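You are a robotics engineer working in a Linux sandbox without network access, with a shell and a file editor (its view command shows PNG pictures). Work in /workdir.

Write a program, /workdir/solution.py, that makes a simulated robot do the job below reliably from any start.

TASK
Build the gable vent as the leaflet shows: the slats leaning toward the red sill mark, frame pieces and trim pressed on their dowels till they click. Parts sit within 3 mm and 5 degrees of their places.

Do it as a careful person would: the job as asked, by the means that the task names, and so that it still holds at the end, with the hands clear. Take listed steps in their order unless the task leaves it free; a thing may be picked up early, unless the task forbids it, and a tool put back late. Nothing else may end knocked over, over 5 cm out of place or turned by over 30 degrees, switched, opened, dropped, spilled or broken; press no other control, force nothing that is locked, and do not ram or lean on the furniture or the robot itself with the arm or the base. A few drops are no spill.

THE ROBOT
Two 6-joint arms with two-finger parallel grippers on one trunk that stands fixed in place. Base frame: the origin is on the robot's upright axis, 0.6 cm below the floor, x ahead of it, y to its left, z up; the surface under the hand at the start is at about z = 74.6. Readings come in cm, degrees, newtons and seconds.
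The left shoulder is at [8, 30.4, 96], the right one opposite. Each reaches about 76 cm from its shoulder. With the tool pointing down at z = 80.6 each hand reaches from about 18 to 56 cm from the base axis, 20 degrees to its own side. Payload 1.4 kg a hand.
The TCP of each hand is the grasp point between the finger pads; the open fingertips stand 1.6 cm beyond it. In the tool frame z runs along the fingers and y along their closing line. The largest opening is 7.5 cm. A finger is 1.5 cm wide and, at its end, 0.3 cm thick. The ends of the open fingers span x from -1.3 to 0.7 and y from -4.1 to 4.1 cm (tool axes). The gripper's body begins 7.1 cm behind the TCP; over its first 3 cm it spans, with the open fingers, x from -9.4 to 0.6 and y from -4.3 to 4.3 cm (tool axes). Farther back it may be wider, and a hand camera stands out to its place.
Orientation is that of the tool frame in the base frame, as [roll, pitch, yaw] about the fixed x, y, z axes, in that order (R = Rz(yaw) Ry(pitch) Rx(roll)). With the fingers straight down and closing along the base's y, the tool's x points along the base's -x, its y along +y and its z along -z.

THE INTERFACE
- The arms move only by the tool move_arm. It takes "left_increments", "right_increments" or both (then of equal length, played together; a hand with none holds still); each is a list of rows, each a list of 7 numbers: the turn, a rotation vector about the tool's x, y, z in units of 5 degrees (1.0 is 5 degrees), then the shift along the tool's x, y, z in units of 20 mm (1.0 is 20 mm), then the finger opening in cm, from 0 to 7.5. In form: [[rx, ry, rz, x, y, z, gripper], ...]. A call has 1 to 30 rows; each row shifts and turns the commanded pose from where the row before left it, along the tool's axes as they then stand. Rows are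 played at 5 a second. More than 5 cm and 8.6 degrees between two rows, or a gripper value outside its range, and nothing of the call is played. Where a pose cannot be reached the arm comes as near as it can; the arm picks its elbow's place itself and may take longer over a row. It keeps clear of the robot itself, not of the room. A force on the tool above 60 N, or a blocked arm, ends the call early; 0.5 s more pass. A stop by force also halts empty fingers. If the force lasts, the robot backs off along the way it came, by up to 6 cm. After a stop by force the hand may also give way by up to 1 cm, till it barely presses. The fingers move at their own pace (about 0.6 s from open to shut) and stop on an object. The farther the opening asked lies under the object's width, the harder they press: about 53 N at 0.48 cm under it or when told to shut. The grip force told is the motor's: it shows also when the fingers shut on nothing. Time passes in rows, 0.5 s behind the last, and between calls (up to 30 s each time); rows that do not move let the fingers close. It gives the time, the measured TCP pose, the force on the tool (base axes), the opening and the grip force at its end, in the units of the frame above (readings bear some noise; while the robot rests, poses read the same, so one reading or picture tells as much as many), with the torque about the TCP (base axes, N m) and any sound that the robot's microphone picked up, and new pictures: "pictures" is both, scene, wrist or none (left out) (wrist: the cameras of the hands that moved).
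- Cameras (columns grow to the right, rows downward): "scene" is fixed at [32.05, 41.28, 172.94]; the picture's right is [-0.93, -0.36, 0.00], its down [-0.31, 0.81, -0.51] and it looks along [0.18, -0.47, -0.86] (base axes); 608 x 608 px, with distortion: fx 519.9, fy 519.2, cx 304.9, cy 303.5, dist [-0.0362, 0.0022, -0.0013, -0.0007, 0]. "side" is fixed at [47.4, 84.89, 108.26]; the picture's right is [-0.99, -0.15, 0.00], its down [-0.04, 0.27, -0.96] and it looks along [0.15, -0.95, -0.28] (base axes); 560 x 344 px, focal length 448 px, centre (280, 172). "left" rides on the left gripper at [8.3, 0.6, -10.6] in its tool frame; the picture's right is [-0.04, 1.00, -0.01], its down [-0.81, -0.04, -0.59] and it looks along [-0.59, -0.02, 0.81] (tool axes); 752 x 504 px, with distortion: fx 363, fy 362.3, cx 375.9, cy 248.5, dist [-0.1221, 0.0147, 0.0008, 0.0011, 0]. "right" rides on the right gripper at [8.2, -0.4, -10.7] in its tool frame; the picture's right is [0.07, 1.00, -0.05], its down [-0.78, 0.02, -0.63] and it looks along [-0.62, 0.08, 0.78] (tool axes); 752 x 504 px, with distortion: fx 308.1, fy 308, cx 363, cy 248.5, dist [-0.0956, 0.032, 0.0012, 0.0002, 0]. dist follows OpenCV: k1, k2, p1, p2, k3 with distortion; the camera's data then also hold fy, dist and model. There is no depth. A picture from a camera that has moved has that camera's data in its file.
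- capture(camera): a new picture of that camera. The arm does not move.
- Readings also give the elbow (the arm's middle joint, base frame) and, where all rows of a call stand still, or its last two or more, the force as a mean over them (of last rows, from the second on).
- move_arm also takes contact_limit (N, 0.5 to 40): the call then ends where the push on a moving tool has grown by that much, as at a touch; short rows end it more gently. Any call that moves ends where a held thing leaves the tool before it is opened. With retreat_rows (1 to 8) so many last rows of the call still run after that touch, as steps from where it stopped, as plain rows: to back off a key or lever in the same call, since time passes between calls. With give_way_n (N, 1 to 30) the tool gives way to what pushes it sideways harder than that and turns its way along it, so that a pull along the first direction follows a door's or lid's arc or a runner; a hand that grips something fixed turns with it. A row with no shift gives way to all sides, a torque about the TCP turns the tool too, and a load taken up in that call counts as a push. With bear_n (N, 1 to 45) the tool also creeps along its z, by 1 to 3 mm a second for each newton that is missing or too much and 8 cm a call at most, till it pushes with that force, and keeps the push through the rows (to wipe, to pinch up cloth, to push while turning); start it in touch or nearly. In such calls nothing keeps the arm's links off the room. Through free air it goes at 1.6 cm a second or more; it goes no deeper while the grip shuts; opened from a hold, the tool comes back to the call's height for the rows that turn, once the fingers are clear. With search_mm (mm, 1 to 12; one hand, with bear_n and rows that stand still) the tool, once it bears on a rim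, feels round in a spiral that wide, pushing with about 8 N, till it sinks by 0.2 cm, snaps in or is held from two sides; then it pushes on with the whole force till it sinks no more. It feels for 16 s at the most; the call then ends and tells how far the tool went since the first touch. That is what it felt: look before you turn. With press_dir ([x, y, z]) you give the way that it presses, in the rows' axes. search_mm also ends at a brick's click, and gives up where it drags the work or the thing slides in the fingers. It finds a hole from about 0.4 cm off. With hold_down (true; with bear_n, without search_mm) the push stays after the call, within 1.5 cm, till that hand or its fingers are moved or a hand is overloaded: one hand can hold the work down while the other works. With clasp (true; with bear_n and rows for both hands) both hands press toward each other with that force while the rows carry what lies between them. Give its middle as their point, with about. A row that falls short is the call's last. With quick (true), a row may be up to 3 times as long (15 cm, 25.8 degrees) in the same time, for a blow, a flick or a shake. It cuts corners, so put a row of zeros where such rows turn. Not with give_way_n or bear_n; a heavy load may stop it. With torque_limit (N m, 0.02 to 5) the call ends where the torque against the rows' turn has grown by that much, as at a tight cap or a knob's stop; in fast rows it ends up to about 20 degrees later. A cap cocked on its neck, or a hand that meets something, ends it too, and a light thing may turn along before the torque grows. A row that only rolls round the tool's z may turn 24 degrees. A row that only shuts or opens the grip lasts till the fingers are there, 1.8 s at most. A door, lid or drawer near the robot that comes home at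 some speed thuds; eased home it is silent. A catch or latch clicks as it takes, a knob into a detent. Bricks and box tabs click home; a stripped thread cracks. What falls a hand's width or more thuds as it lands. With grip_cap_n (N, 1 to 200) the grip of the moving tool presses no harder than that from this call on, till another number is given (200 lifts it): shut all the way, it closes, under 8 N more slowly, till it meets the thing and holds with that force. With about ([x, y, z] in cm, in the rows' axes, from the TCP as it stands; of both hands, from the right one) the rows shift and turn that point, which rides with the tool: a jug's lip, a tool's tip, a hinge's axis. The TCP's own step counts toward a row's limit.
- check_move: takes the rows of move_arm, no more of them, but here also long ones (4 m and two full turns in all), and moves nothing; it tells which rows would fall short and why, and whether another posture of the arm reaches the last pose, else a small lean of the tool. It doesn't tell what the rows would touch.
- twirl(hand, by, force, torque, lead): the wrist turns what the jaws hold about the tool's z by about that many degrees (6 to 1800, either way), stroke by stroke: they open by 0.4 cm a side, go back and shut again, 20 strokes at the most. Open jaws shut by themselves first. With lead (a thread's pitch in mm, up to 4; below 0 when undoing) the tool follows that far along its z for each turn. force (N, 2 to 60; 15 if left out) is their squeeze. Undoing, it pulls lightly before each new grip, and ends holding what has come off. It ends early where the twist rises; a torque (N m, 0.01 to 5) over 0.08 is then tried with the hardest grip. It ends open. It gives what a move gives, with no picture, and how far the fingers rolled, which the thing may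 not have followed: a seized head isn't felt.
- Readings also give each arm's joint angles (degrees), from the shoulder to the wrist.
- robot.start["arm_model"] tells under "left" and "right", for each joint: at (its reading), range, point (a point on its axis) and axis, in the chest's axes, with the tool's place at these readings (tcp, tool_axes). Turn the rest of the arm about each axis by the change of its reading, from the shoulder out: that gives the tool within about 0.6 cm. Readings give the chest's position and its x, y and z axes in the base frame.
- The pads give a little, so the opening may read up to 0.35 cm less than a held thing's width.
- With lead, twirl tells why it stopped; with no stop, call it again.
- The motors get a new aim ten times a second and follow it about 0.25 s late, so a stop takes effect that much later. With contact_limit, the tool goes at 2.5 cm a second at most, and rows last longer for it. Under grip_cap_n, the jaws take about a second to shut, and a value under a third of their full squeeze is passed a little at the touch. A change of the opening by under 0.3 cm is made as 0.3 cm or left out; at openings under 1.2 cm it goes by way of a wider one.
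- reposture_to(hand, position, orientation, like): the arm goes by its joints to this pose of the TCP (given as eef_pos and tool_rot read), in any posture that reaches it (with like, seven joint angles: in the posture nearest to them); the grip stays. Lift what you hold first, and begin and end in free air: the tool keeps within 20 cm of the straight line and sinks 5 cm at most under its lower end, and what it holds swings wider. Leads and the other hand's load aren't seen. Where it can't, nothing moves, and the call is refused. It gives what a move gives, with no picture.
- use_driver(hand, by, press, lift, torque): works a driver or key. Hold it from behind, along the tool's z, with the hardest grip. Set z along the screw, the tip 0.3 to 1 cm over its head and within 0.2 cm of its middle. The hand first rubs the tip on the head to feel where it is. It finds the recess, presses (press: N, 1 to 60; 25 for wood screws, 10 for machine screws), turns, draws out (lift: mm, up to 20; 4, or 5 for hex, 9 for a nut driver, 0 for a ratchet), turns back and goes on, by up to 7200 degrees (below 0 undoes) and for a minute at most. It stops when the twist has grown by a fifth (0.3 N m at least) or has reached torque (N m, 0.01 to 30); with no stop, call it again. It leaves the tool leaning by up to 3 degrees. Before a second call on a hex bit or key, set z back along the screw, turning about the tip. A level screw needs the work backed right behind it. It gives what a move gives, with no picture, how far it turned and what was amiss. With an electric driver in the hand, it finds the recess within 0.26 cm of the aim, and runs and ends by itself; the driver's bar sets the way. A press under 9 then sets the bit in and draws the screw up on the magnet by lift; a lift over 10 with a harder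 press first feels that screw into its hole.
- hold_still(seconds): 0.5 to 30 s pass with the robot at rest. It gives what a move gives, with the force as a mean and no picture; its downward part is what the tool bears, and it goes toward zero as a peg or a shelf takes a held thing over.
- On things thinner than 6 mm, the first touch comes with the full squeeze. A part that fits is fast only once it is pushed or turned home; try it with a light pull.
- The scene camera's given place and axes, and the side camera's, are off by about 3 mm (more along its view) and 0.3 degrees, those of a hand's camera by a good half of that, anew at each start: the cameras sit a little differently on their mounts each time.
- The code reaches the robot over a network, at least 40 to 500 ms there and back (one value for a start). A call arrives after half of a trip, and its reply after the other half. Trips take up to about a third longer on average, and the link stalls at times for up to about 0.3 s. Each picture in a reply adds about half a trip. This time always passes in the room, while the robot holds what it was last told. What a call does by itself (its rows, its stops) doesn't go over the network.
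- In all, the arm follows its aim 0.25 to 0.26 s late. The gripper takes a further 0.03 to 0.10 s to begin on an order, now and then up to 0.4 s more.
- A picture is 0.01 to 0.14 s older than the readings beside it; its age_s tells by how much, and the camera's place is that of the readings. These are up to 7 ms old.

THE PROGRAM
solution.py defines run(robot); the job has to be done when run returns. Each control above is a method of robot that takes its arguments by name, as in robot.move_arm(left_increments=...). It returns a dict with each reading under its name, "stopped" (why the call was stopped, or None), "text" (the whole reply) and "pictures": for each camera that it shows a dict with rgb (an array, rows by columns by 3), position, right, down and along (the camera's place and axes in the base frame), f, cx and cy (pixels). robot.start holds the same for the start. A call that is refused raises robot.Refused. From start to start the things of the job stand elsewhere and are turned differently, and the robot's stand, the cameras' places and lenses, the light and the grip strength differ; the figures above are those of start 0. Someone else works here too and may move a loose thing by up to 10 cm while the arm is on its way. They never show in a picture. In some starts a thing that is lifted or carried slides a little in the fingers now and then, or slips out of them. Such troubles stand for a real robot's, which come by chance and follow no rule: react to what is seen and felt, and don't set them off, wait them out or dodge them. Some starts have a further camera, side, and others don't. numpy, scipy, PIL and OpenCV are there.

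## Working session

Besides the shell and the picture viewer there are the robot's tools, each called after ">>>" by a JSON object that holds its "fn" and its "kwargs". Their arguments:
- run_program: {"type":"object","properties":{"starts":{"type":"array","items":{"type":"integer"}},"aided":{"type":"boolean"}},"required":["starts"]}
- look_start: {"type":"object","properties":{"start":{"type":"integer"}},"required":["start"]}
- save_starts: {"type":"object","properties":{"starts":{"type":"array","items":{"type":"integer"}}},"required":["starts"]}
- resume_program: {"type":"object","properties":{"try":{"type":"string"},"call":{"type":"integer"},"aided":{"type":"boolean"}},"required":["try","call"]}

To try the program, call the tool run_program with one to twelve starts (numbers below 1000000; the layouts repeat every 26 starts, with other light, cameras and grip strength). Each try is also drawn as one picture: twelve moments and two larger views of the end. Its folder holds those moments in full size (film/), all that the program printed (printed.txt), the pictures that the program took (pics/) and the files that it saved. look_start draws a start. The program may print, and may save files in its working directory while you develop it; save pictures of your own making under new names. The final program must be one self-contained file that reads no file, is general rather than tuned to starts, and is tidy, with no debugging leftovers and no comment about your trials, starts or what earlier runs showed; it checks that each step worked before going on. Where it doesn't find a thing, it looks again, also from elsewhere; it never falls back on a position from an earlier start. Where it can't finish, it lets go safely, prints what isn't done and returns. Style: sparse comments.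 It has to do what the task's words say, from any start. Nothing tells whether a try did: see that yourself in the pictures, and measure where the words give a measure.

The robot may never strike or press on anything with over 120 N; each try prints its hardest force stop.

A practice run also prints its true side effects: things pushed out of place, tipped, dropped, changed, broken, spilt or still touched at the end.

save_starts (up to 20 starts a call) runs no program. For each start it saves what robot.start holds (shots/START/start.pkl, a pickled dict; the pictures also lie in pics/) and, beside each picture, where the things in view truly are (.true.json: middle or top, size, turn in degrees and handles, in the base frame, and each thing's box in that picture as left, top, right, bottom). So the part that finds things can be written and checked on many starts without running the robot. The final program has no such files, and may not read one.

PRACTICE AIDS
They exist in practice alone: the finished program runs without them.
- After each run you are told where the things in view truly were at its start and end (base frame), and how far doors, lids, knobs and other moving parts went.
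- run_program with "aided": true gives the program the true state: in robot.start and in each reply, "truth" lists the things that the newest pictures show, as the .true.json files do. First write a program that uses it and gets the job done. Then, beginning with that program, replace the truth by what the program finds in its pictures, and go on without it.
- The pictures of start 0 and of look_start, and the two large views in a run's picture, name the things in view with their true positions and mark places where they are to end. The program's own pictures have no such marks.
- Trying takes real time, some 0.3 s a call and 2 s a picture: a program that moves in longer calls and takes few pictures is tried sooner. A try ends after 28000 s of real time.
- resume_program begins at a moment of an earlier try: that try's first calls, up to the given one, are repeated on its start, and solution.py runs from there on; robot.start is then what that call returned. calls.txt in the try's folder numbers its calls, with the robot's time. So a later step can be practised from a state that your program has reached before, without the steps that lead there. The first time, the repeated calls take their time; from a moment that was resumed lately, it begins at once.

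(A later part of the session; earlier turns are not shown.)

```bash
cd /workdir && cat src/a_geometry.py src/b_shapes.py
```

```text
"""Builds the gable vent: jambs, rails, slats, long trims, short trims. Units: cm, degrees, newtons."""
import copy
import itertools
import re

import cv2
import numpy as np
from scipy.spatial.transform import Rotation

# ---------------------------------------------------------------- geometry

X, Y, Z = np.eye(3)
SIDE = {"left": 1, "right": -1}
OTHER = {"left": "right", "right": "left"}


def shift(p):
    p = np.asarray(p, float)
    T = np.tile(np.eye(4), p.shape[:-1] + (1, 1))
    T[..., :3, 3] = p
    return T


def turn(axis, angle):
    a = np.radians(np.asarray(angle, float))
    i, j = {"x": (1, 2), "y": (2, 0), "z": (0, 1)}[axis]
    T = np.tile(np.eye(4), a.shape + (1, 1))
    T[..., i, i] = T[..., j, j] = np.cos(a)
    T[..., j, i] = np.sin(a)
    T[..., i, j] = -np.sin(a)
    return T


def inv(T):
    out = np.array(T)
    out[..., :3, :3] = np.swapaxes(T[..., :3, :3], -1, -2)
    out[..., :3, 3] = -np.einsum("...ji,...j->...i", T[..., :3, :3], T[..., :3, 3])
    return out


def apply(T, points):
    if T.ndim == 2:
        return np.asarray(points, float) @ T[:3, :3].T + T[:3, 3]
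    return points @ np.swapaxes(T[..., :3, :3], -1, -2) + T[..., None, :3, 3]


def norm(v):
    return np.linalg.norm(v, axis=-1)


def unit(v):
    return v / (norm(v)[..., None] + 1e-12)


def twist(d, pivot=(0, 0, 0)):
    """Motion by a rotation vector d[:3] about the pivot and a shift d[3:6]."""
    T = np.eye(4)
    T[:3, :3] = Rotation.from_rotvec(d[:3], degrees=True).as_matrix()
    T[:3, 3] = np.asarray(d[3:6]) + pivot - T[:3, :3] @ pivot
    return T


def between(A, B):
    """The twist about A's origin that takes pose A to pose B."""
    w = Rotation.from_matrix(B[..., :3, :3] @ np.swapaxes(A[..., :3, :3], -1, -2)).as_rotvec(degrees=True)
    return np.concatenate([w, B[..., :3, 3] - A[..., :3, 3]], -1)


def apart(A, B):
    d = between(A, B)
    return norm(d[..., 3:]), norm(d[..., :3])


def line(A, B, cm=2.0, degrees=7.0):
    d = between(A, B)
    n = int(max(1, np.ceil(norm(d[3:]) / cm), np.ceil(norm(d[:3]) / degrees)))
    return np.array([twist(d * k / n, A[:3, 3]) @ A for k in range(1, n + 1)])


def spread(degrees, cm, axes=None):
    """Square root of a twist's covariance, from its deviations along the axes of a pose."""
    S = np.diag(np.r_[np.ones(3) * degrees, np.ones(3) * cm])
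    return S if axes is None else np.kron(np.eye(2), axes[:3, :3]) @ S


def carry(pose, pivot):
    """Turns a twist in a pose's own axes into one about the pivot in base axes."""
    R = pose[:3, :3]
    return np.block([[R, 0 * R], [np.radians(np.cross(R.T, pivot - pose[:3, 3]).T), R]])


def grid(*ranges):
    return np.array(list(itertools.product(*ranges)), float)


def heading(v):
    return np.degrees(np.arctan2(v[..., 1], v[..., 0]))


def wrap(angle):
    return (angle + 180) % 360 - 180


def ramp(value, zero, one):
    return np.clip((value - zero) / (one - zero), 0, 1)


def in_batches(function, items, size):
    return np.concatenate([function(some) for some in np.array_split(items, len(items) // size + 1)])


# ---------------------------------------------------------------- arm kinematics

DOWN = turn("y", 180)
UPPER_ARM, FOREARM, WRIST, TOOL = 26.4, (24.5, 0, 6.0), 7.4, (-4.4, 0, -16.63)
JOINT_LOW = np.array([-100, -60, -68, -178, -88, -118.0])
JOINT_HIGH = np.array([100, 118, 85, -2, 88, 118.0])
LINK_WEIGHTS = [((0, 0, 0), 0), ((0, 0, 13), 10), ((12, 0, 5), 10), ((0, 0, -3), 4), ((0, 0, -2), 4), ((0, 0, -7), 7)]


def shoulder(side):
    return np.array([6.0, 30.0 * SIDE[side], 96.0])


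def links(side, q):
    """Poses of the six joints and the tool."""
    q = np.asarray(q, float)
    steps = [shoulder(side), (2, 0, 0), (0, 0, UPPER_ARM), FOREARM, (0, 0, -WRIST), (0, 0, 0)]
    T, out = np.eye(4), []
    for k, (step, axis) in enumerate(zip(steps, "zyyyxz")):
        T = T @ shift(step) @ turn(axis, q[..., k])
        out.append(T)
    return out + [T @ shift(TOOL) @ DOWN]


def forward(side, q):
    return links(side, q)[-1]


def inverse(side, T):
    R = (T @ DOWN)[..., :3, :3]
    w = T[..., :3, 3] - R @ np.array(TOOL) - shoulder(side)
    swing = heading(w)
    R = turn("z", -swing)[..., :3, :3] @ R
    pitch = np.arctan2(R[..., 0, 2], R[..., 2, 2])
    lean = -np.arcsin(np.clip(R[..., 1, 2], -1, 1))
    roll = np.arctan2(R[..., 1, 0], R[..., 1, 1])
    out, up = norm(w[..., :2]) - 2 + WRIST * np.sin(pitch), w[..., 2] + WRIST * np.cos(pitch)
    a, b, d = UPPER_ARM, norm(FOREARM), np.hypot(out, up)
    bend = np.arccos(np.clip((d * d - a * a - b * b) / (2 * a * b), -1, 1)) - np.maximum(d - a - b, 0) / 10
    lift = np.arctan2(out, up) - np.arccos(np.clip((d * d + a * a - b * b) / (2 * a * d), -1, 1))
    elbow = bend - np.arctan2(FOREARM[0], FOREARM[2])
    return np.stack([swing, *np.degrees([lift, elbow, pitch - lift - elbow, lean, roll])], -1)


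def slack(q):
    """Degrees left to the nearest joint limit; below zero the pose is out of reach."""
    return np.minimum(q - JOINT_LOW, JOINT_HIGH - q).min(-1)


def screws(side, q, pivot):
    """The twist about the pivot that a degree of each joint makes; a column for each joint."""
    joints = links(side, q)
    axes = np.stack([T[..., :3, k] for T, k in zip(joints, (2, 1, 1, 1, 0, 2))], -2)
    levers = np.stack([pivot - T[..., :3, 3] for T in joints[:6]], -2)
    return np.swapaxes(np.concatenate([axes, np.radians(np.cross(axes, levers))], -1), -1, -2)


def own_load(side, q):
    """The torques (N m) that the arm's weight puts on its joints."""
    joints, weight, moment, torques = links(side, q), 0, 0, []
    for T, k, (centre, newtons) in zip(joints[5::-1], (2, 0, 1, 1, 1, 2), LINK_WEIGHTS[::-1]):
        weight, moment = weight + newtons, moment + newtons * (T[..., :3, :3] @ centre + T[..., :3, 3])
        torques.append((np.cross(Z, moment - weight * T[..., :3, 3]) * T[..., :3, k]).sum(-1) / 100)
    return np.stack(torques[::-1], -1)


# ---------------------------------------------------------------- the kit, at its nominal size

FRAME, WINDOW, WINDOW_DEPTH = (10.99, 14.0, 0.555), (6.95, 10.61), 0.82
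SILL_MARK = (2.335, 12.845, 13.81)
JAMB, RAIL, SLAT = (1.12, 12.625, 2.325), (0.928, 6.854, 2.325), (0.36, 7.36, 2.5)
LONG_TRIM, SHORT_TRIM, BEAD = (1.86, 13.56, 0.725), (1.86, 6.395, 0.725), (0.37, 0.25)
BOARD, SIGN = (12.61, 14.95, 0.374), (4.62, 0.24, 1.95)
JAMB_DOWEL, RAIL_DOWEL, JAMB_INSET = (8.32, 9.37), (4.21, 11.71), 0.288
DOWEL_RADIUS, DOWEL_HEIGHT, DOWEL_CHAMFER, HOLE_RADIUS = 0.35, 1.0, 0.12, 0.384
SLOT_PITCH, SLOT_DEPTH, SLOT_HALF, SLOT_FLARE, LEAN = 4.024, 0.58, 0.503, 0.178, 35.0
KIT = {"frame": 1, "board": 2, "left jamb": 1, "right jamb": 1, "rail": 2, "slat": 5, "long trim": 2, "short trim": 2}
CORNERS = grid((-1, 1), (-1, 1), (-1, 1))


class Shape:
    """The boxes that a thing fills and the edges that it shows. x runs across it, y along it, z up."""

    def __init__(self, material, half, flips=""):
        self.material, self.half = material, np.array(half, float)
        self.flips = np.array([np.eye(4)] + [turn(axis, 180) for axis in flips])
        self.boxes, self.dowels, self.holes, self.samples = [], [], [], []
        # Which material shows where, in units of half, and what share of it is enough.
        self.patches = [(material, grid((-0.7, 0, 0.7), np.linspace(-0.92, 0.92, 9), (-0.6, 0.6)), 0.85)]

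    def edge(self, a, b, face=(0, 0, 0), other_face=(0, 0, 0), weight=1.0):
        a, b = np.array(a, float), np.array(b, float)
        length = norm(b - a)
        n = max(1, int(length / 0.25))
        for t in (np.arange(n) + 0.5) / n:
            self.samples.append([*(a + t * (b - a)), *((b - a) / n), *face, *other_face, weight, min(t, 1 - t) * length])

    def box(self, centre, half, skip=lambda middle: False, coloured=True):
        centre, half = np.array(centre, float), np.array(half, float)
        self.boxes.append([centre, half])
        for k, s, t in itertools.product(range(3), (-1, 1), (-1, 1)):
            along, u, v = np.roll(np.eye(3), -k, 0)
            middle = s * u + t * v
            if not skip(middle):
                ends = (centre + (middle + end * along) * half for end in (-1, 1))
                self.edge(*ends, -s * u * coloured, -t * v * coloured)

    def hole(self, centre):
        self.holes.append(centre)
        for a in np.radians(np.arange(0, 360, 30)):
            out = np.array([np.cos(a), np.sin(a), 0])
            self.samples.append([*(centre + HOLE_RADIUS * out), *(np.cross(Z, out) * 0.2), *out, 0, 0, 0, 2.5, 0.08])

    def finish(self):
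        s = np.array(self.samples)
        self.points, self.steps, self.faces = s[:, :3], s[:, 3:6], s[:, 6:12].reshape(-1, 2, 3)
        self.weights, self.room = s[:, 12], s[:, 13]
        self.boxes = np.array(self.boxes)
        self.dowels, self.holes = (np.reshape(p, (-1, 3)) for p in (self.dowels, self.holes))
        a = np.radians(np.arange(0, 360, 15))
        rings = [(DOWEL_RADIUS, 0), (DOWEL_RADIUS, DOWEL_HEIGHT - 2 * DOWEL_CHAMFER),
                 (DOWEL_RADIUS - DOWEL_CHAMFER, DOWEL_HEIGHT)]
        self.dowel_rings = np.array([np.c_[r * np.cos(a), r * np.sin(a), 0 * a + z] for r, z in rings])
        pin = np.array([DOWEL_RADIUS, DOWEL_RADIUS, DOWEL_HEIGHT / 2])
        self.solids = np.array([*self.boxes, *([p + pin * Z, pin] for p in self.dowels)])
        skin = grid(*(np.linspace(-1, 1, int(h / 0.7) + 2) for h in self.half))
        self.hull = np.vstack([skin[(abs(skin) == 1).sum(1) > 1] * self.half, self.dowels + DOWEL_HEIGHT * Z])
        return self

    def scaled(self, size):
        shape = copy.copy(self)
        for name in ("half", "points", "steps", "room", "boxes", "dowels", "holes", "dowel_rings", "solids", "hull"):
            setattr(shape, name, getattr(self, name) * size)
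        return shape


def frame_shape():
    (w, l, t), (ww, wl), (mark, inner, outer) = FRAME, WINDOW, SILL_MARK
    s = Shape("pine", FRAME)
    s.box((0, 0, 0), FRAME)
    s.boxes = [[(0, 0, -WINDOW_DEPTH / 2), (ww, wl, t - WINDOW_DEPTH / 2)]]
    for k in (-1, 1):
        s.boxes += [[(k * (w + ww) / 2, 0, 0), ((w - ww) / 2, l, t)], [(0, k * (l + wl) / 2, 0), (ww, (l - wl) / 2, t)]]
        for a, b, out in (((k * ww, -wl), (k * ww, wl), k * X), ((-ww, k * wl), (ww, k * wl), k * Y)):
            s.edge((*a, t), (*b, t), out)
            s.edge((*a, t - WINDOW_DEPTH), (*b, t - WINDOW_DEPTH), weight=0.3)
        s.dowels += [(k * x, j * y, t) for x, y in (JAMB_DOWEL, RAIL_DOWEL) for j in (-1, 1)]
        s.edge((k * mark, -inner, t), (k * mark, -outer, t), k * X, weight=2)
    s.edge((-mark, -inner, t), (mark, -inner, t), Y, weight=2)
    s.patches = [("screen", grid(np.linspace(-0.8, 0.8, 4) * ww, np.linspace(-0.85, 0.85, 6) * wl, [0]) / FRAME, 0.7),
                 ("red", grid(np.linspace(-0.9, 0.9, 12) * mark, [-(inner + outer) / 2], [t]) / FRAME, 0.4)]
    return s.finish()


def jamb_shape(inward):
    t, l, h = JAMB
    s = Shape("pine", JAMB)
    s.box((0, 0, 0), JAMB, skip=lambda m: m[0] == inward and m[2] != 0)
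    x, floor, slope, back = inward * t, inward * (t - SLOT_DEPTH), np.tan(np.radians(LEAN)), -inward * X
    top, bottom = [-l], [-l]
    for y in SLOT_PITCH * np.arange(-2, 3):
        for k in (-1, 1):
            wall = y + k * SLOT_HALF
            top.append(wall - h * slope + k * SLOT_FLARE)
            bottom.append(wall + h * slope)
            s.edge((x, bottom[-1], -h), (x, wall - (h - 0.8) * slope, h - 0.8), k * Y)
            s.edge((x, top[-1], h), (floor, top[-1], h), k * Y)
        s.edge((floor, top[-2], h), (floor, top[-1], h), back)
    for ends, z in ((top + [l], h), (bottom + [l], -h)):
        for a, b in zip(ends[::2], ends[1::2]):
            s.edge((x, a, z), (x, b, z), back, -np.sign(z) * Z)
    for k in (-1, 1):
        s.dowels.append((-inward * JAMB_INSET, k * JAMB_DOWEL[1], h))
        s.hole((-inward * JAMB_INSET, k * JAMB_DOWEL[1], -h))
    return s.finish()


def rail_shape():
    s = Shape("pine", RAIL, "z")
    s.box((0, 0, 0), RAIL)
    for k in (-1, 1):
        s.dowels.append((0, k * RAIL_DOWEL[0], RAIL[2]))
        s.hole((0, k * RAIL_DOWEL[0], -RAIL[2]))
    return s.finish()


def slat_shape():
    s = Shape("cedar", SLAT, "zxy")
    s.box((0, 0, 0), SLAT)
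    return s.finish()


def trim_shape(half, hole):
    (w, l, h), inner, bead = half, half[0] - BEAD[0], BEAD[1]
    s = Shape("white", half, "z")
    s.box((0, 0, -bead / 2), (w, l, h - bead / 2), skip=lambda m: m[2] == 1)
    for k in (-1, 1):
        s.boxes.append([(k * (w + inner) / 2, 0, h - bead / 2), ((w - inner) / 2, l, bead / 2)])
        s.edge((k * w, -l, h), (k * w, l, h), -k * X, -Z)
        s.edge((-inner, k * l, h - bead), (inner, k * l, h - bead), -k * Y, -Z)
    for z, k in itertools.product((-h, h - bead), (-1, 1)):
        s.hole((0, k * hole, z))
    return s.finish()


def board_shape():
    s = Shape("green", BOARD)
    s.box((0, 0, 0), BOARD)
    s.box((0, BOARD[1] - SIGN[1], BOARD[2] + SIGN[2]), SIGN, coloured=False)
    s.patches = [("green", grid(*[np.linspace(-0.93, 0.93, 9)] * 2, [1]), 0.3)]
    return s.finish()


SHAPES = {"frame": frame_shape(), "board": board_shape(), "left jamb": jamb_shape(1), "right jamb": jamb_shape(-1),
          "rail": rail_shape(), "slat": slat_shape(), "long trim": trim_shape(LONG_TRIM, JAMB_DOWEL[1]),
          "short trim": trim_shape(SHORT_TRIM, RAIL_DOWEL[0])}


class Seat:
    """A part's place on the frame, whose sill is at -y."""

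    def __init__(self, name, kind, place, attitude=np.eye(4)):
        self.name, self.kind, self.place, self.attitude, self.part = name, kind, np.array(place), attitude, None

    def local(self, size):
        return shift(self.place * size) @ self.attitude


def leaflet():
    low, high = FRAME[2] + JAMB[2], FRAME[2] + 2 * JAMB[2] + LONG_TRIM[2]
    across, sides, ends = turn("z", 90), (("left", -1), ("right", 1)), (("head", 1), ("sill", -1))
    return [[Seat(f"{n} jamb", f"{n} jamb", (k * (JAMB_DOWEL[0] - JAMB_INSET), 0, low)) for n, k in sides],
            [Seat(f"{n} rail", "rail", (0, k * RAIL_DOWEL[1], low), across) for n, k in ends],
            [Seat(f"slat {k + 3}", "slat", (0, k * SLOT_PITCH, low), turn("x", LEAN) @ across) for k in range(2, -3, -1)],
            [Seat(f"{n} trim", "long trim", (k * JAMB_DOWEL[0], 0, high)) for n, k in sides],
            [Seat(f"{n} trim", "short trim", (0, k * RAIL_DOWEL[1], high), across) for n, k in ends]]


class Thing:
    def __init__(self, kind, shape, pose):
        self.kind, self.shape, self.pose = kind, shape, pose

    @property
    def middle(self):
        return self.pose[:3, 3]

    def at(self, pose):
        return Thing(self.kind, self.shape, pose)


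def box_distance(points, solids):
    out = abs(points[..., None, :] - solids[:, 0]) - solids[:, 1]
    return (norm(np.maximum(out, 0)) + np.minimum(out.max(-1), 0)).min(-1)
```

```bash
cd /workdir && cat src/c_vision.py src/d_arm.py
```

```text
# ---------------------------------------------------------------- pictures

OPPONENT = np.array([[0.3, 0.5, 0.2], [1.1, -1.1, 0], [0.45, 0.45, -0.9]], np.float32)


def lookup(image, uv):
    """Bilinear samples of an image at any array of pixel positions."""
    flat = np.asarray(uv, np.float32).reshape(-1, 2)
    padded = np.zeros((len(flat) // 512 * 512 + 512, 2), np.float32)
    padded[:len(flat)] = flat
    out = cv2.remap(image, padded.reshape(-1, 512, 2), None, cv2.INTER_LINEAR, borderMode=cv2.BORDER_REPLICATE)
    return out.reshape(len(padded), -1)[:len(flat)].reshape(np.shape(uv)[:-1] + image.shape[2:]).astype(np.float32)


def likeness(material, rgb):
    """From 0 to 1: how well colours suit a material."""
    r, g, b = np.moveaxis(np.log(rgb + 12), -1, 0)
    red, yellow, glare = r - g, g - b, ramp(rgb[..., 0], 215, 250)
    if material == "any":
        return np.ones_like(red)
    if material == "green":
        return ramp(red, -0.02, -0.1)
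    if material == "screen":
        return ramp(rgb[..., 1], 170, 110) * ramp(abs(red), 0.25, 0.14) * ramp(yellow, 0.25, 0.12)
    if material == "red":
        return ramp(red, 0.3, 0.55)
    if material == "cedar":
        return ramp(red, 0.18, 0.3)
    if material == "white":
        shade = ramp(rgb[..., 1], 170, 120)
        return ramp(abs(red), 0.17, 0.11) * ramp(yellow - 0.12 * shade, 0.17, 0.08) * ramp(rgb[..., 1], 35, 70)
    return ramp(red, -0.1, -0.02) * ramp(red, 0.38, 0.27) * ramp(yellow + 0.05 * glare, 0.02, 0.09)


class View:
    """A picture with its camera; `blocked` marks the pixels that the robot covers."""

    def __init__(self, picture):
        smooth = cv2.GaussianBlur(np.asarray(picture["rgb"], np.float32), (0, 0), 0.7)
        self.rgb, self.gain, self.size = np.uint8(smooth + 0.49), 1, np.array(smooth.shape[1::-1])
        self.focal = np.array([picture["f"], picture.get("fy", picture["f"])])
        self.centre = np.array([picture["cx"], picture["cy"]])
        self.dist = np.array(picture.get("dist", np.zeros(5)), float)
        self.pose = shift(picture["position"])
        self.pose[:3, :3] = Rotation.from_matrix(np.transpose([picture[k] for k in ("right", "down", "along")])).as_matrix()
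        self.widest = 1.3 * norm(self.size / 2 / self.focal)
        self.blocked = np.zeros(self.rgb.shape[:2], np.uint8)
        colour = 100 * smooth @ OPPONENT.T
        self.light = np.uint16(cv2.GaussianBlur(colour[..., 0], (0, 0), 3) + 4000)
        self.slopes = [np.int16(cv2.Scharr(colour, cv2.CV_32F, *d, scale=1 / 32)) for d in ((1, 0), (0, 1))]
        self.grain = float(np.percentile(norm(self.slopes[0][::3, ::3]), 35))

    @property
    def eye(self):
        return self.pose[:3, 3]

    def project(self, points):
        p = (points - self.eye) @ self.pose[:3, :3]
        depth = np.maximum(p[..., 2], 1e-2)
        x, y = p[..., 0] / depth, p[..., 1] / depth
        k1, k2, p1, p2, k3 = self.dist
        near = x * x + y * y < self.widest ** 2
        r = np.where(near, x * x + y * y, self.widest ** 2)
        gain = 1 + r * (k1 + r * (k2 + r * k3))
        u = x * gain + near * (2 * p1 * x * y + p2 * (r + 2 * x * x))
        v = y * gain + near * (2 * p2 * x * y + p1 * (r + 2 * y * y))
        return np.clip(np.stack([u, v], -1) * self.focal + self.centre, -4000, 4000)

    def rays(self, uv):
        flat = seen = (uv - self.centre) / self.focal
        for _ in range(10):
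            rays = np.concatenate([flat, np.ones_like(flat[..., :1])], -1) @ self.pose[:3, :3].T
            flat = flat + seen - (self.project(self.eye + rays) - self.centre) / self.focal
        return rays

    def free(self, uv, border=3):
        inside = ((uv > border) & (uv < self.size - 1 - border)).all(-1)
        px = np.clip(np.rint(uv).astype(int), 0, self.size - 1)
        return inside & (self.blocked[px[..., 1], px[..., 0]] == 0)

    def sees(self, points, things):
        seen = self.free(self.project(points))
        for thing in things if seen.any() else ():
            back = inv(thing.pose)
            eye, index = apply(back, self.eye), np.flatnonzero(seen)
            rays = apply(back, points[index]) - eye
            near = norm(np.cross(unit(rays), eye)) < norm(thing.shape.half)
            index, rays = index[near], rays[near] + 1e-9
            for centre, half in thing.shape.boxes:
                a, b = (centre - half + 0.012 - eye) / rays, (centre + half - 0.012 - eye) / rays
                enter, leave = np.minimum(a, b).max(1), np.maximum(a, b).min(1)
                seen[index[(enter < leave) & (enter < 1) & (leave > 0)]] = False
        return seen

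    def likeness(self, material, uv):
        return likeness(material, lookup(self.rgb, uv) * self.gain)


def outline(view, thing, others, spacing):
    """Visible edge samples: place, picture normal, weight, half length in pixels, which sides show the thing."""
    shape, R = thing.shape, thing.pose[:3, :3]
    points = apply(thing.pose, shape.points)
    uv = view.project(points)
    run = view.project(points + shape.steps @ R.T) - uv
    share = np.minimum(norm(run) * np.maximum(shape.weights, 1) / spacing, 1) * view.free(uv) * (norm(points - view.eye) > 5)
    index = np.flatnonzero(np.diff(np.floor(np.r_[0, np.cumsum(share)] + 0.5)))
    index = index[view.sees(points[index], [thing, *others])]
    points, uv, run = points[index], uv[index], run[index]
    normal = unit(run[:, ::-1] * (1, -1))
    inward = np.einsum("nfk,nk->nf", view.project(points[:, None] + shape.faces[index] @ R.T * 0.5) - uv[:, None], normal)
    sides = np.stack([(inward < -0.8).any(1), (inward > 0.8).any(1)], 1)
    reach = np.minimum(shape.room[index] * norm(run) / norm(shape.steps[index]) * 0.7, 4)
    found = [(points, normal, np.minimum(shape.weights[index], 1), reach, sides)]
    for k, foot in enumerate(shape.dowels):
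        rings = apply(thing.pose, foot + shape.dowel_rings)
        across = 2 * shape.dowel_rings[0, 0, 0] * view.focal[0] / norm(rings[0, 0] - view.eye)
        if across < 5 or not view.sees(rings.mean(1)[1:], [thing, *others]).all():
            continue
        flat = view.project(rings)
        up = np.radians(heading(flat[2].mean(0) - flat[0].mean(0)))
        a = up + np.radians([90, 270, 90, 270, 0, 180, 45, 135, 225, 315][:10 if across > 12 else 6])
        normal = np.c_[np.cos(a), np.sin(a)]
        best = (flat.reshape(-1, 2) @ normal.T).argmax(0)
        points = rings.reshape(-1, 3)[best]
        k4 = best[:4] % rings.shape[1]
        points[:4] = rings[0, k4] + (rings[1, k4] - rings[0, k4]) * np.array([0.3, 0.3, 0.7, 0.7])[:, None]
        keep = view.sees(points, [thing, *others])
        n = keep.sum()
        found.append((points[keep], normal[keep], np.ones(n), np.full(n, across / 10), np.zeros((n, 2), bool)))
    return [np.concatenate(column) for column in zip(*found)]


class Edges:
    """The picture's edges near a model's outline: per sample, a few offsets along the normal with their strengths."""

    def __init__(self, views, things, others, pivot, root, spacing, widest):
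        rows = []
        for view, thing in itertools.product(views, things):
            rest = [t for t in (*things, *others) if t is not thing]
            points, normal, weight, reach, sides = outline(view, thing, rest, spacing)
            if not len(points):
                continue
            uv = view.project(points)
            slope = np.einsum("nak,nk->na", view.project(points[:, None] + 0.01 * np.eye(3)) - uv[:, None], normal) * 100
            arm = points - pivot
            jacobian = np.c_[np.radians(np.cross(arm, slope)), slope, (arm * slope).sum(1)]
            span = int(np.clip(2.5 * np.percentile(norm(jacobian[:, :len(root)] @ root), 90) + 3, 4, widest))
            offset, strength = self.search(view, thing.shape.material, uv, normal, reach, sides, span)
            rows.append((jacobian, weight, offset, strength, slope))
        self.count = sum(len(r[0]) for r in rows)
        if self.count:
            self.jacobian, self.weight, self.offset, self.strength, self.slope = map(np.concatenate, zip(*rows))

    @staticmethod
    def search(view, material, uv, normal, reach, sides, span, keep=7):
        tangent = normal[:, ::-1] * (1, -1)
        steps = np.arange(-span - 1, span + 2)
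        spots = uv[:, None] + steps[:, None] * normal[:, None]
        taps = spots + (np.linspace(-1, 1, 3)[:, None, None] * reach[:, None] * tangent)[:, :, None]
        gx, gy = (lookup(g, taps).mean(0) for g in view.slopes)
        across, along = (norm(gx * d[:, 0, None, None] + gy * d[:, 1, None, None]) for d in (normal, tangent))
        before, here, after = across[:, :-2], across[:, 1:-1], across[:, 2:]
        clear = np.maximum(here - 1.2 * along[:, 1:-1] - 0.6 * view.grain, 0) * ((here > before) & (here >= after))
        clear = clear / (clear + 0.012 * lookup(view.light, spots[:, 1:-1]))
        offset = steps[1:-1] + np.clip(0.5 * (after - before) / np.maximum(2 * here - before - after, 1e-6), -0.5, 0.5)
        for side, k in zip(sides.T, (-2, 2)):
            like = view.likeness(material, spots[side, 1:-1] + k * normal[side, None])
            clear[side] *= 0.15 + 0.85 * like
        best = np.argsort(-clear, 1)[:, :keep]
        return np.take_along_axis(offset, best, 1), np.take_along_axis(clear, best, 1)

    def match(self, moved, blur):
        return self.strength * np.exp(-0.5 * ((self.offset - moved[:, None]) / blur) ** 2)

    def score(self, moved, blur):
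        return self.weight @ self.match(moved, blur).max(1)

    def explore(self, J, home, count):
        """Good starting points among many random draws from the prior."""
        draws = np.random.default_rng(0).normal(size=(count, J.shape[1])) * np.linspace(0.3, 1.4, count)[:, None] + home
        blur = np.clip(np.median(norm(J)) / 3, 1.2, 4)
        steps = np.arange(-45, 46)
        table = (self.strength[:, :, None] * np.exp(-0.5 * ((self.offset[:, :, None] - steps) / blur) ** 2)).max(1)
        cells = np.clip(np.rint(draws @ J.T).astype(int) + 45, 0, 90)
        scores = table[np.arange(len(J)), cells] @ self.weight - ((draws - home) ** 2).sum(1) / 2
        return draws[np.argsort(-scores)[:8]], blur

    def descend(self, J, home, u, blurs):
        for blur in blurs:
            match = self.match(J @ u, blur)
            total = match.sum(1)
            aim = (match * self.offset).sum(1) / (total + 1e-9)
            w = self.weight * total / (total + 0.15) / max(blur, 0.8) ** 2
            u = np.linalg.solve((J.T * w) @ J + np.eye(len(u)), (J.T * w) @ aim + home)
        return self.score(J @ u, 1.0) - ((u - home) ** 2).sum() / 2, u, w, aim


def agreement(met):
    """From 0 to 1, out of how much was met and how much was looked for: of a whole outline, and of its ends."""
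    return min(met[0, 0] / (met[0, 1] + 2), 1.35 * (met[1, 0] + 2) / (met[1, 1] + 3))


class Fit:
    """Moves things as one body, within the prior `root`, till their outlines meet the pictures' edges.

    A seventh row of root lets their size change. info and pull are the normal equations for a further twist and
    change of size."""

    def __init__(self, views, things, others, root, pivot=None, spacing=7, draws=1500, rounds=3, fine=False):
        pivot = things[0].middle if pivot is None else pivot
        others = [t for t in others if t not in things]
        u = np.zeros(root.shape[1])
        self.motion, self.growth = np.eye(4), 0.0
        for k in range(fine, fine + rounds):
            moved = [Thing(t.kind, t.shape.scaled(1 + self.growth), self.motion @ t.pose) for t in things]
            edges = Edges(views, moved, others, apply(self.motion, pivot), root, spacing * (1 if k else 1.5),
                          (40, 7, 4)[min(k, 2)])
            if edges.count < 8:
                self.met = np.zeros((2, 2))
                break
            J = edges.jacobian[:, :len(root)] @ root
            starts, blurs = [0 * u], [2, 1.5, 1, 0.8, 0.7] if k < 2 else [0.8, 0.7, 0.6]
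            if k == 0 and draws:
                more, blur = edges.explore(J, -u, draws)
                starts, blurs = starts + list(more), np.geomspace(1.5 * blur, 1, 8)
            _, step, w, aim = max((edges.descend(J, -u, start, blurs) for start in starts), key=lambda r: r[0])
            u = u + step
            self.motion, self.growth = twist(root @ u, pivot), sum(root[6:] @ u)
            weights = edges.weight * (unit(edges.slope) @ moved[0].pose[:3, 1]) ** [[0], [2]]
            self.met = np.c_[weights @ edges.match(J @ step, 1.0).max(1), weights.sum(1)]
            self.info, self.pull = (edges.jacobian.T * w) @ edges.jacobian, (edges.jacobian.T * w) @ (aim - J @ step)
        self.pose, self.quality, self.count = self.motion @ things[0].pose, agreement(self.met), self.met[0, 1]


# ---------------------------------------------------------------- what is believed


class Belief:
    """One Gaussian over all that is uncertain. Each owner keeps its own mean and takes corrections to it."""

    def __init__(self, size=180):
        self.cov, self.owners, self.spare = np.zeros((size, size)), [], np.eye(size)

    def enrol(self, root, correct):
        rows, self.spare = self.spare[:len(root)], self.spare[len(root):]
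        self.owners.append((rows, correct))
        self.renew(rows, root)
        return rows

    def renew(self, rows, root, keep=0.0):
        fade = 1 + (keep - 1) * rows.sum(0)
        self.cov = self.cov * np.outer(fade, fade) + rows.T @ root @ root.T @ rows

    def root(self, J):
        values, vectors = np.linalg.eigh(J @ self.cov @ J.T)
        return vectors * np.sqrt(np.maximum(values, 0))

    def surprise(self, H, z):
        return np.sqrt(z @ np.linalg.solve(H @ self.cov @ H.T + np.eye(len(z)), z))

    def learn(self, measures):
        """Each measure is a function that gives a Jacobian and a residual, both scaled to unit noise."""
        total = np.zeros(len(self.cov))
        for _ in range(2):
            H, z = map(np.concatenate, zip(*(measure() for measure in measures)))
            gain = np.linalg.solve(H @ self.cov @ H.T + np.eye(len(z)), H @ self.cov).T
            step = gain @ (z + H @ total) - total
            total += step
            for rows, correct in self.owners:
                correct(rows @ step)
        self.cov = self.cov - gain @ H @ self.cov
        self.cov = (self.cov + self.cov.T) / 2


class Placed:
    """Something whose pose is believed. It rides on its parent, if it has one."""

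    def __init__(self, belief):
        self.belief, self.parent, self.local = belief, None, None
        self.rows = belief.enrol(np.zeros((6, 6)), self.correct)

    def correct(self, step):
        if self.local is not None:
            self.local = self.local @ twist(step)

    @property
    def pose(self):
        return self.parent.pose @ self.local if self.parent else self.local

    def jacobian(self, pivot):
        own = carry(self.pose, pivot) @ self.rows
        return own + self.parent.jacobian(pivot) if self.parent else own

    def put(self, pose, degrees, cm, parent=None, axes=None):
        self.parent, self.local = parent, inv(parent.pose) @ pose if parent else pose
        self.doubt(degrees, cm, axes, keep=0)

    def forget(self):
        self.parent = self.local = None

    def doubt(self, degrees, cm, axes=None, keep=1):
        relative = np.eye(4) if axes is None else inv(self.pose) @ axes
        self.belief.renew(self.rows, carry(relative, np.zeros(3)) @ spread(degrees, cm), keep)


class Body(Placed, Thing):
    def __init__(self, belief, kind, shapes):
        super().__init__(belief)
        self.kind, self.shapes, self.fixed = kind, shapes, False

    @property
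    def shape(self):
        return self.shapes[self.kind]


# ---------------------------------------------------------------- one arm

# A finger's sections: tool z, tool x of its back edge, thickness.
FINGER = np.array([(1.6, -0.5, 0.3), (-0.6, -2.6, 0.7), (-1.8, -3.8, 1.1), (-3.2, -5.2, 1.8), (-4.5, -7.0, 2.6),
                   (-5.3, -9.4, 2.9), (-7.1, -9.4, 2.9)])
FINGER_FRONT, TIP, WIDEST = 0.68, 1.6, 7.5
FINGERTIPS = grid((FINGER[0, 1], FINGER_FRONT), (-FINGER[0, 2], FINGER[0, 2]), [TIP])
PALM = grid((-9.4, FINGER_FRONT), (-5, 5), (-9.2, -6.4))
# Balls round the gripper's motor, the camera and its boom: tool x, y, z and radius.
HAND_BALLS = np.array([(-4.4, 0, -11, 3.6), (-4.4, 0, -14, 3.6), (-4.4, 0, -17, 4.0), (8.8, 0, -11.6, 1.5),
                       (6.5, 0, -11.6, 0.9), (4.5, 0, -11.6, 0.9), (2.5, 0, -11.6, 0.9), (0.5, 0, -11.6, 0.9)])
LIMBS = [(1, grid([0], [0], (14, 20, 26.4))), (2, grid((2, 7, 12, 17, 21, 24.5), [0], [6])),
         (3, np.array([(0, 0, -5), (5, 0, -7.4)]))]
LIMB_RADIUS = 4.5
# A joint trails its aim by up to FRICTION; that lag builds up by STICKING times the joint's own motion.
FRICTION = np.array([0.26, 0.74, 0.37, 0.43, 0.46, 0.32])
STICKING = np.array([1.2, 4.5, 2.6, 1.8, 2.3, 1.6])
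STIFFNESS = np.array([1.3, 1.3, 1.3, 0.26, 0.2, 0.2])
WANDER = np.array([0.13, 0.09, 0.11, 0.18, 0.18, 0.18])


def read_pose(reply, side):
    T = shift(reply[side + "_eef_pos"])
    T[:3, :3] = Rotation.from_euler("xyz", reply[side + "_tool_rot"], degrees=True).as_matrix()
    return T


def hand_hulls(width):
    hulls = [PALM]
    for k, pair in itertools.product((-1, 1), zip(FINGER, FINGER[1:])):
        hulls.append(np.vstack([grid((back, FINGER_FRONT), (k * width / 2, k * (width / 2 + thick)), [z])
                                for z, back, thick in pair]))
    return hulls


def hand_skin():
    """Balls over the shut hand: x, y, z, radius, and the way along y that each goes as the hand opens."""
    balls = [(*ball, 0) for ball in HAND_BALLS]
    balls += [(x, y, -7.4, 1.3, 0) for x, y in grid(np.linspace(-8.8, 0, 5), np.linspace(-4.2, 4.2, 5))]
    for z in (1.6, 1.0, 0.3, -0.6, -1.8, -3.2, -4.5, -5.4):
        back, thick = (np.interp(-z, -FINGER[:, 0], FINGER[:, k]) for k in (1, 2))
        for x, y, k in grid(np.linspace(back, FINGER_FRONT, 3 if z > 0 else 5), (0, thick), (-1, 1)):
            balls.append((x, k * y, z, 0, k))
    return np.array(balls)


HAND_SKIN = hand_skin()


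def hand_points(tool, width):
    return apply(tool, HAND_SKIN[:, :3] + np.multiply.outer(width, HAND_SKIN[:, 4:] * Y) / 2)


class Arm:
    """Readings and aim of one arm, and how its true pose differs from the one that is read."""

    def __init__(self, belief, side, start):
        self.belief, self.side, self.held, self.touching = belief, side, None, False
        self.q = self.aim = self.goal = self.visited = inverse(side, read_pose(start, side))
        self.width, self.opening, self.clasp = start[side + "_width"], WIDEST, 0.0
        self.droop, self.lag = np.zeros((2, 6))
        self.home = forward(side, self.q)[:3, 3]
        # Rows: joint offsets, twist of the base, sag per N m, backlash, what varies from posture to posture.
        self.errors = np.zeros((5, 6))
        self.errors[2:4] = (0, 0.05, 0.06, 0.21, 0.31, 0), (0, -0.08, -0.26, 0.11, 0.16, 0)
        root = np.diag(np.ravel([(0.3, 0.3, 0.3, 1.9, 1.6, 2.6), (0.65, 0.65, 0.45, 0.28, 0.28, 0.28),
                                 (0, 0.02, 0.03, 0.1, 0.1, 0.1), (0, 0.15, 0.13, 0.13, 0.1, 0.1), WANDER]))
        root[9:12, :6] = -screws(side, self.q, self.home)[3:] @ root[:6, :6]
        self.rows = belief.enrol(root, self.correct)
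        self.correct(np.zeros(30))
        self.lens, self.camera = View(start["pictures"][side]), Placed(belief)
        self.camera.put(self.pose @ inv(read_pose(start, side)) @ self.lens.pose, 0.12, 0.15, self)
        block(self.lens, [apply(read_pose(start, side), hull) for hull in hand_hulls(WIDEST)], 8)
        self.rest = np.array([20.0 * SIDE[side], -35, 20, -45, 0, 0])

    def correct(self, step):
        self.errors += step.reshape(5, 6)
        self.base = twist(self.errors[1], self.home)
        self.pose = self.tool(self.visited)

    def visit(self, q):
        """Pictures are from now on taken as made in this posture."""
        keep = np.exp(-norm(q - self.visited) / 25 - 0.005)
        self.belief.renew(self.rows[24:], np.diag(WANDER) * np.sqrt(1 - keep ** 2), keep)
        self.visited = q
        self.correct(np.r_[np.zeros(24), (keep - 1) * self.errors[4]])

    def unsettle(self, touching):
        """A touch, and the end of one, bends the links a little."""
        if touching or self.touching:
            self.belief.renew(self.rows[24:], np.diag(WANDER) * (1 + touching), 0.3)
            self.correct(np.r_[np.zeros(24), -0.7 * self.errors[4]])
        self.touching = touching

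    def offsets(self, q):
        load = own_load(self.side, q)
        return self.errors[0] + self.errors[2] * load + self.errors[3] * np.tanh(load / 0.1) + self.errors[4]

    def tool(self, q):
        return self.base @ forward(self.side, q + self.offsets(q))

    def solve(self, tool):
        q = true = inverse(self.side, inv(self.base) @ tool)
        for _ in range(3):
            q = true - self.offsets(q)
        return q

    def solve_roughly(self, tool):
        return inverse(self.side, inv(self.base) @ tool) - self.errors[0]

    def jacobian(self, pivot):
        load = own_load(self.side, self.visited)
        joints = screws(self.side, self.visited + self.errors[0], apply(inv(self.base), pivot))
        parts = [joints, carry(shift(self.home), pivot), joints * load, joints * np.tanh(load / 0.1), joints]
        return np.hstack(parts) @ self.rows

    def limbs(self, q):
        """Centres of the balls round the upper arm, the forearm and the wrist."""
        joints = links(self.side, q + self.errors[0])
        return np.concatenate([apply(self.base @ joints[k], centres) for k, centres in LIMBS], -2)

    def hulls(self):
        ball = unit(np.vstack([CORNERS, np.eye(3), -np.eye(3)])) * 1.12
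        return ([apply(self.pose, hull) for hull in hand_hulls(self.width)]
                + [apply(self.pose, b[:3] + b[3] * ball) for b in HAND_BALLS]
                + [centre + LIMB_RADIUS * ball for centre in self.limbs(self.q)])

    def give(self, q, force, point):
        """How far beyond q the joints are to be aimed for the hand to exert a force at a point."""
        return np.degrees(force @ screws(self.side, q, point)[..., 3:, :]) / 100 / STIFFNESS

    def weight(self, q):
        if not self.held:
            return 0
        newtons = 0.0045 * 8 * self.held.shape.boxes[:, 1].prod(1).sum()
        return self.give(q, newtons * Z, (forward(self.side, q) @ self.held.local)[..., :3, 3])

    def lead(self, path, start):
        """The aims that take the joints along a path in spite of friction and load."""
        lags, self.goal = [], path[-1]
        for step in np.diff([start, *path], axis=0):
            self.lag = np.clip(self.lag + STICKING * step, -FRICTION, FRICTION)
            lags.append(self.lag)
        return path + self.droop + self.weight(path) + lags


def block(view, hulls, margin):
    for hull in hulls:
        if ((hull - view.eye) @ view.pose[:3, 2]).min() > 1:
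            shape = cv2.convexHull(view.project(hull).astype(np.int32))
            cv2.fillConvexPoly(view.blocked, shape, 1)
            cv2.polylines(view.blocked, [shape], True, 1, 2 * margin)
```

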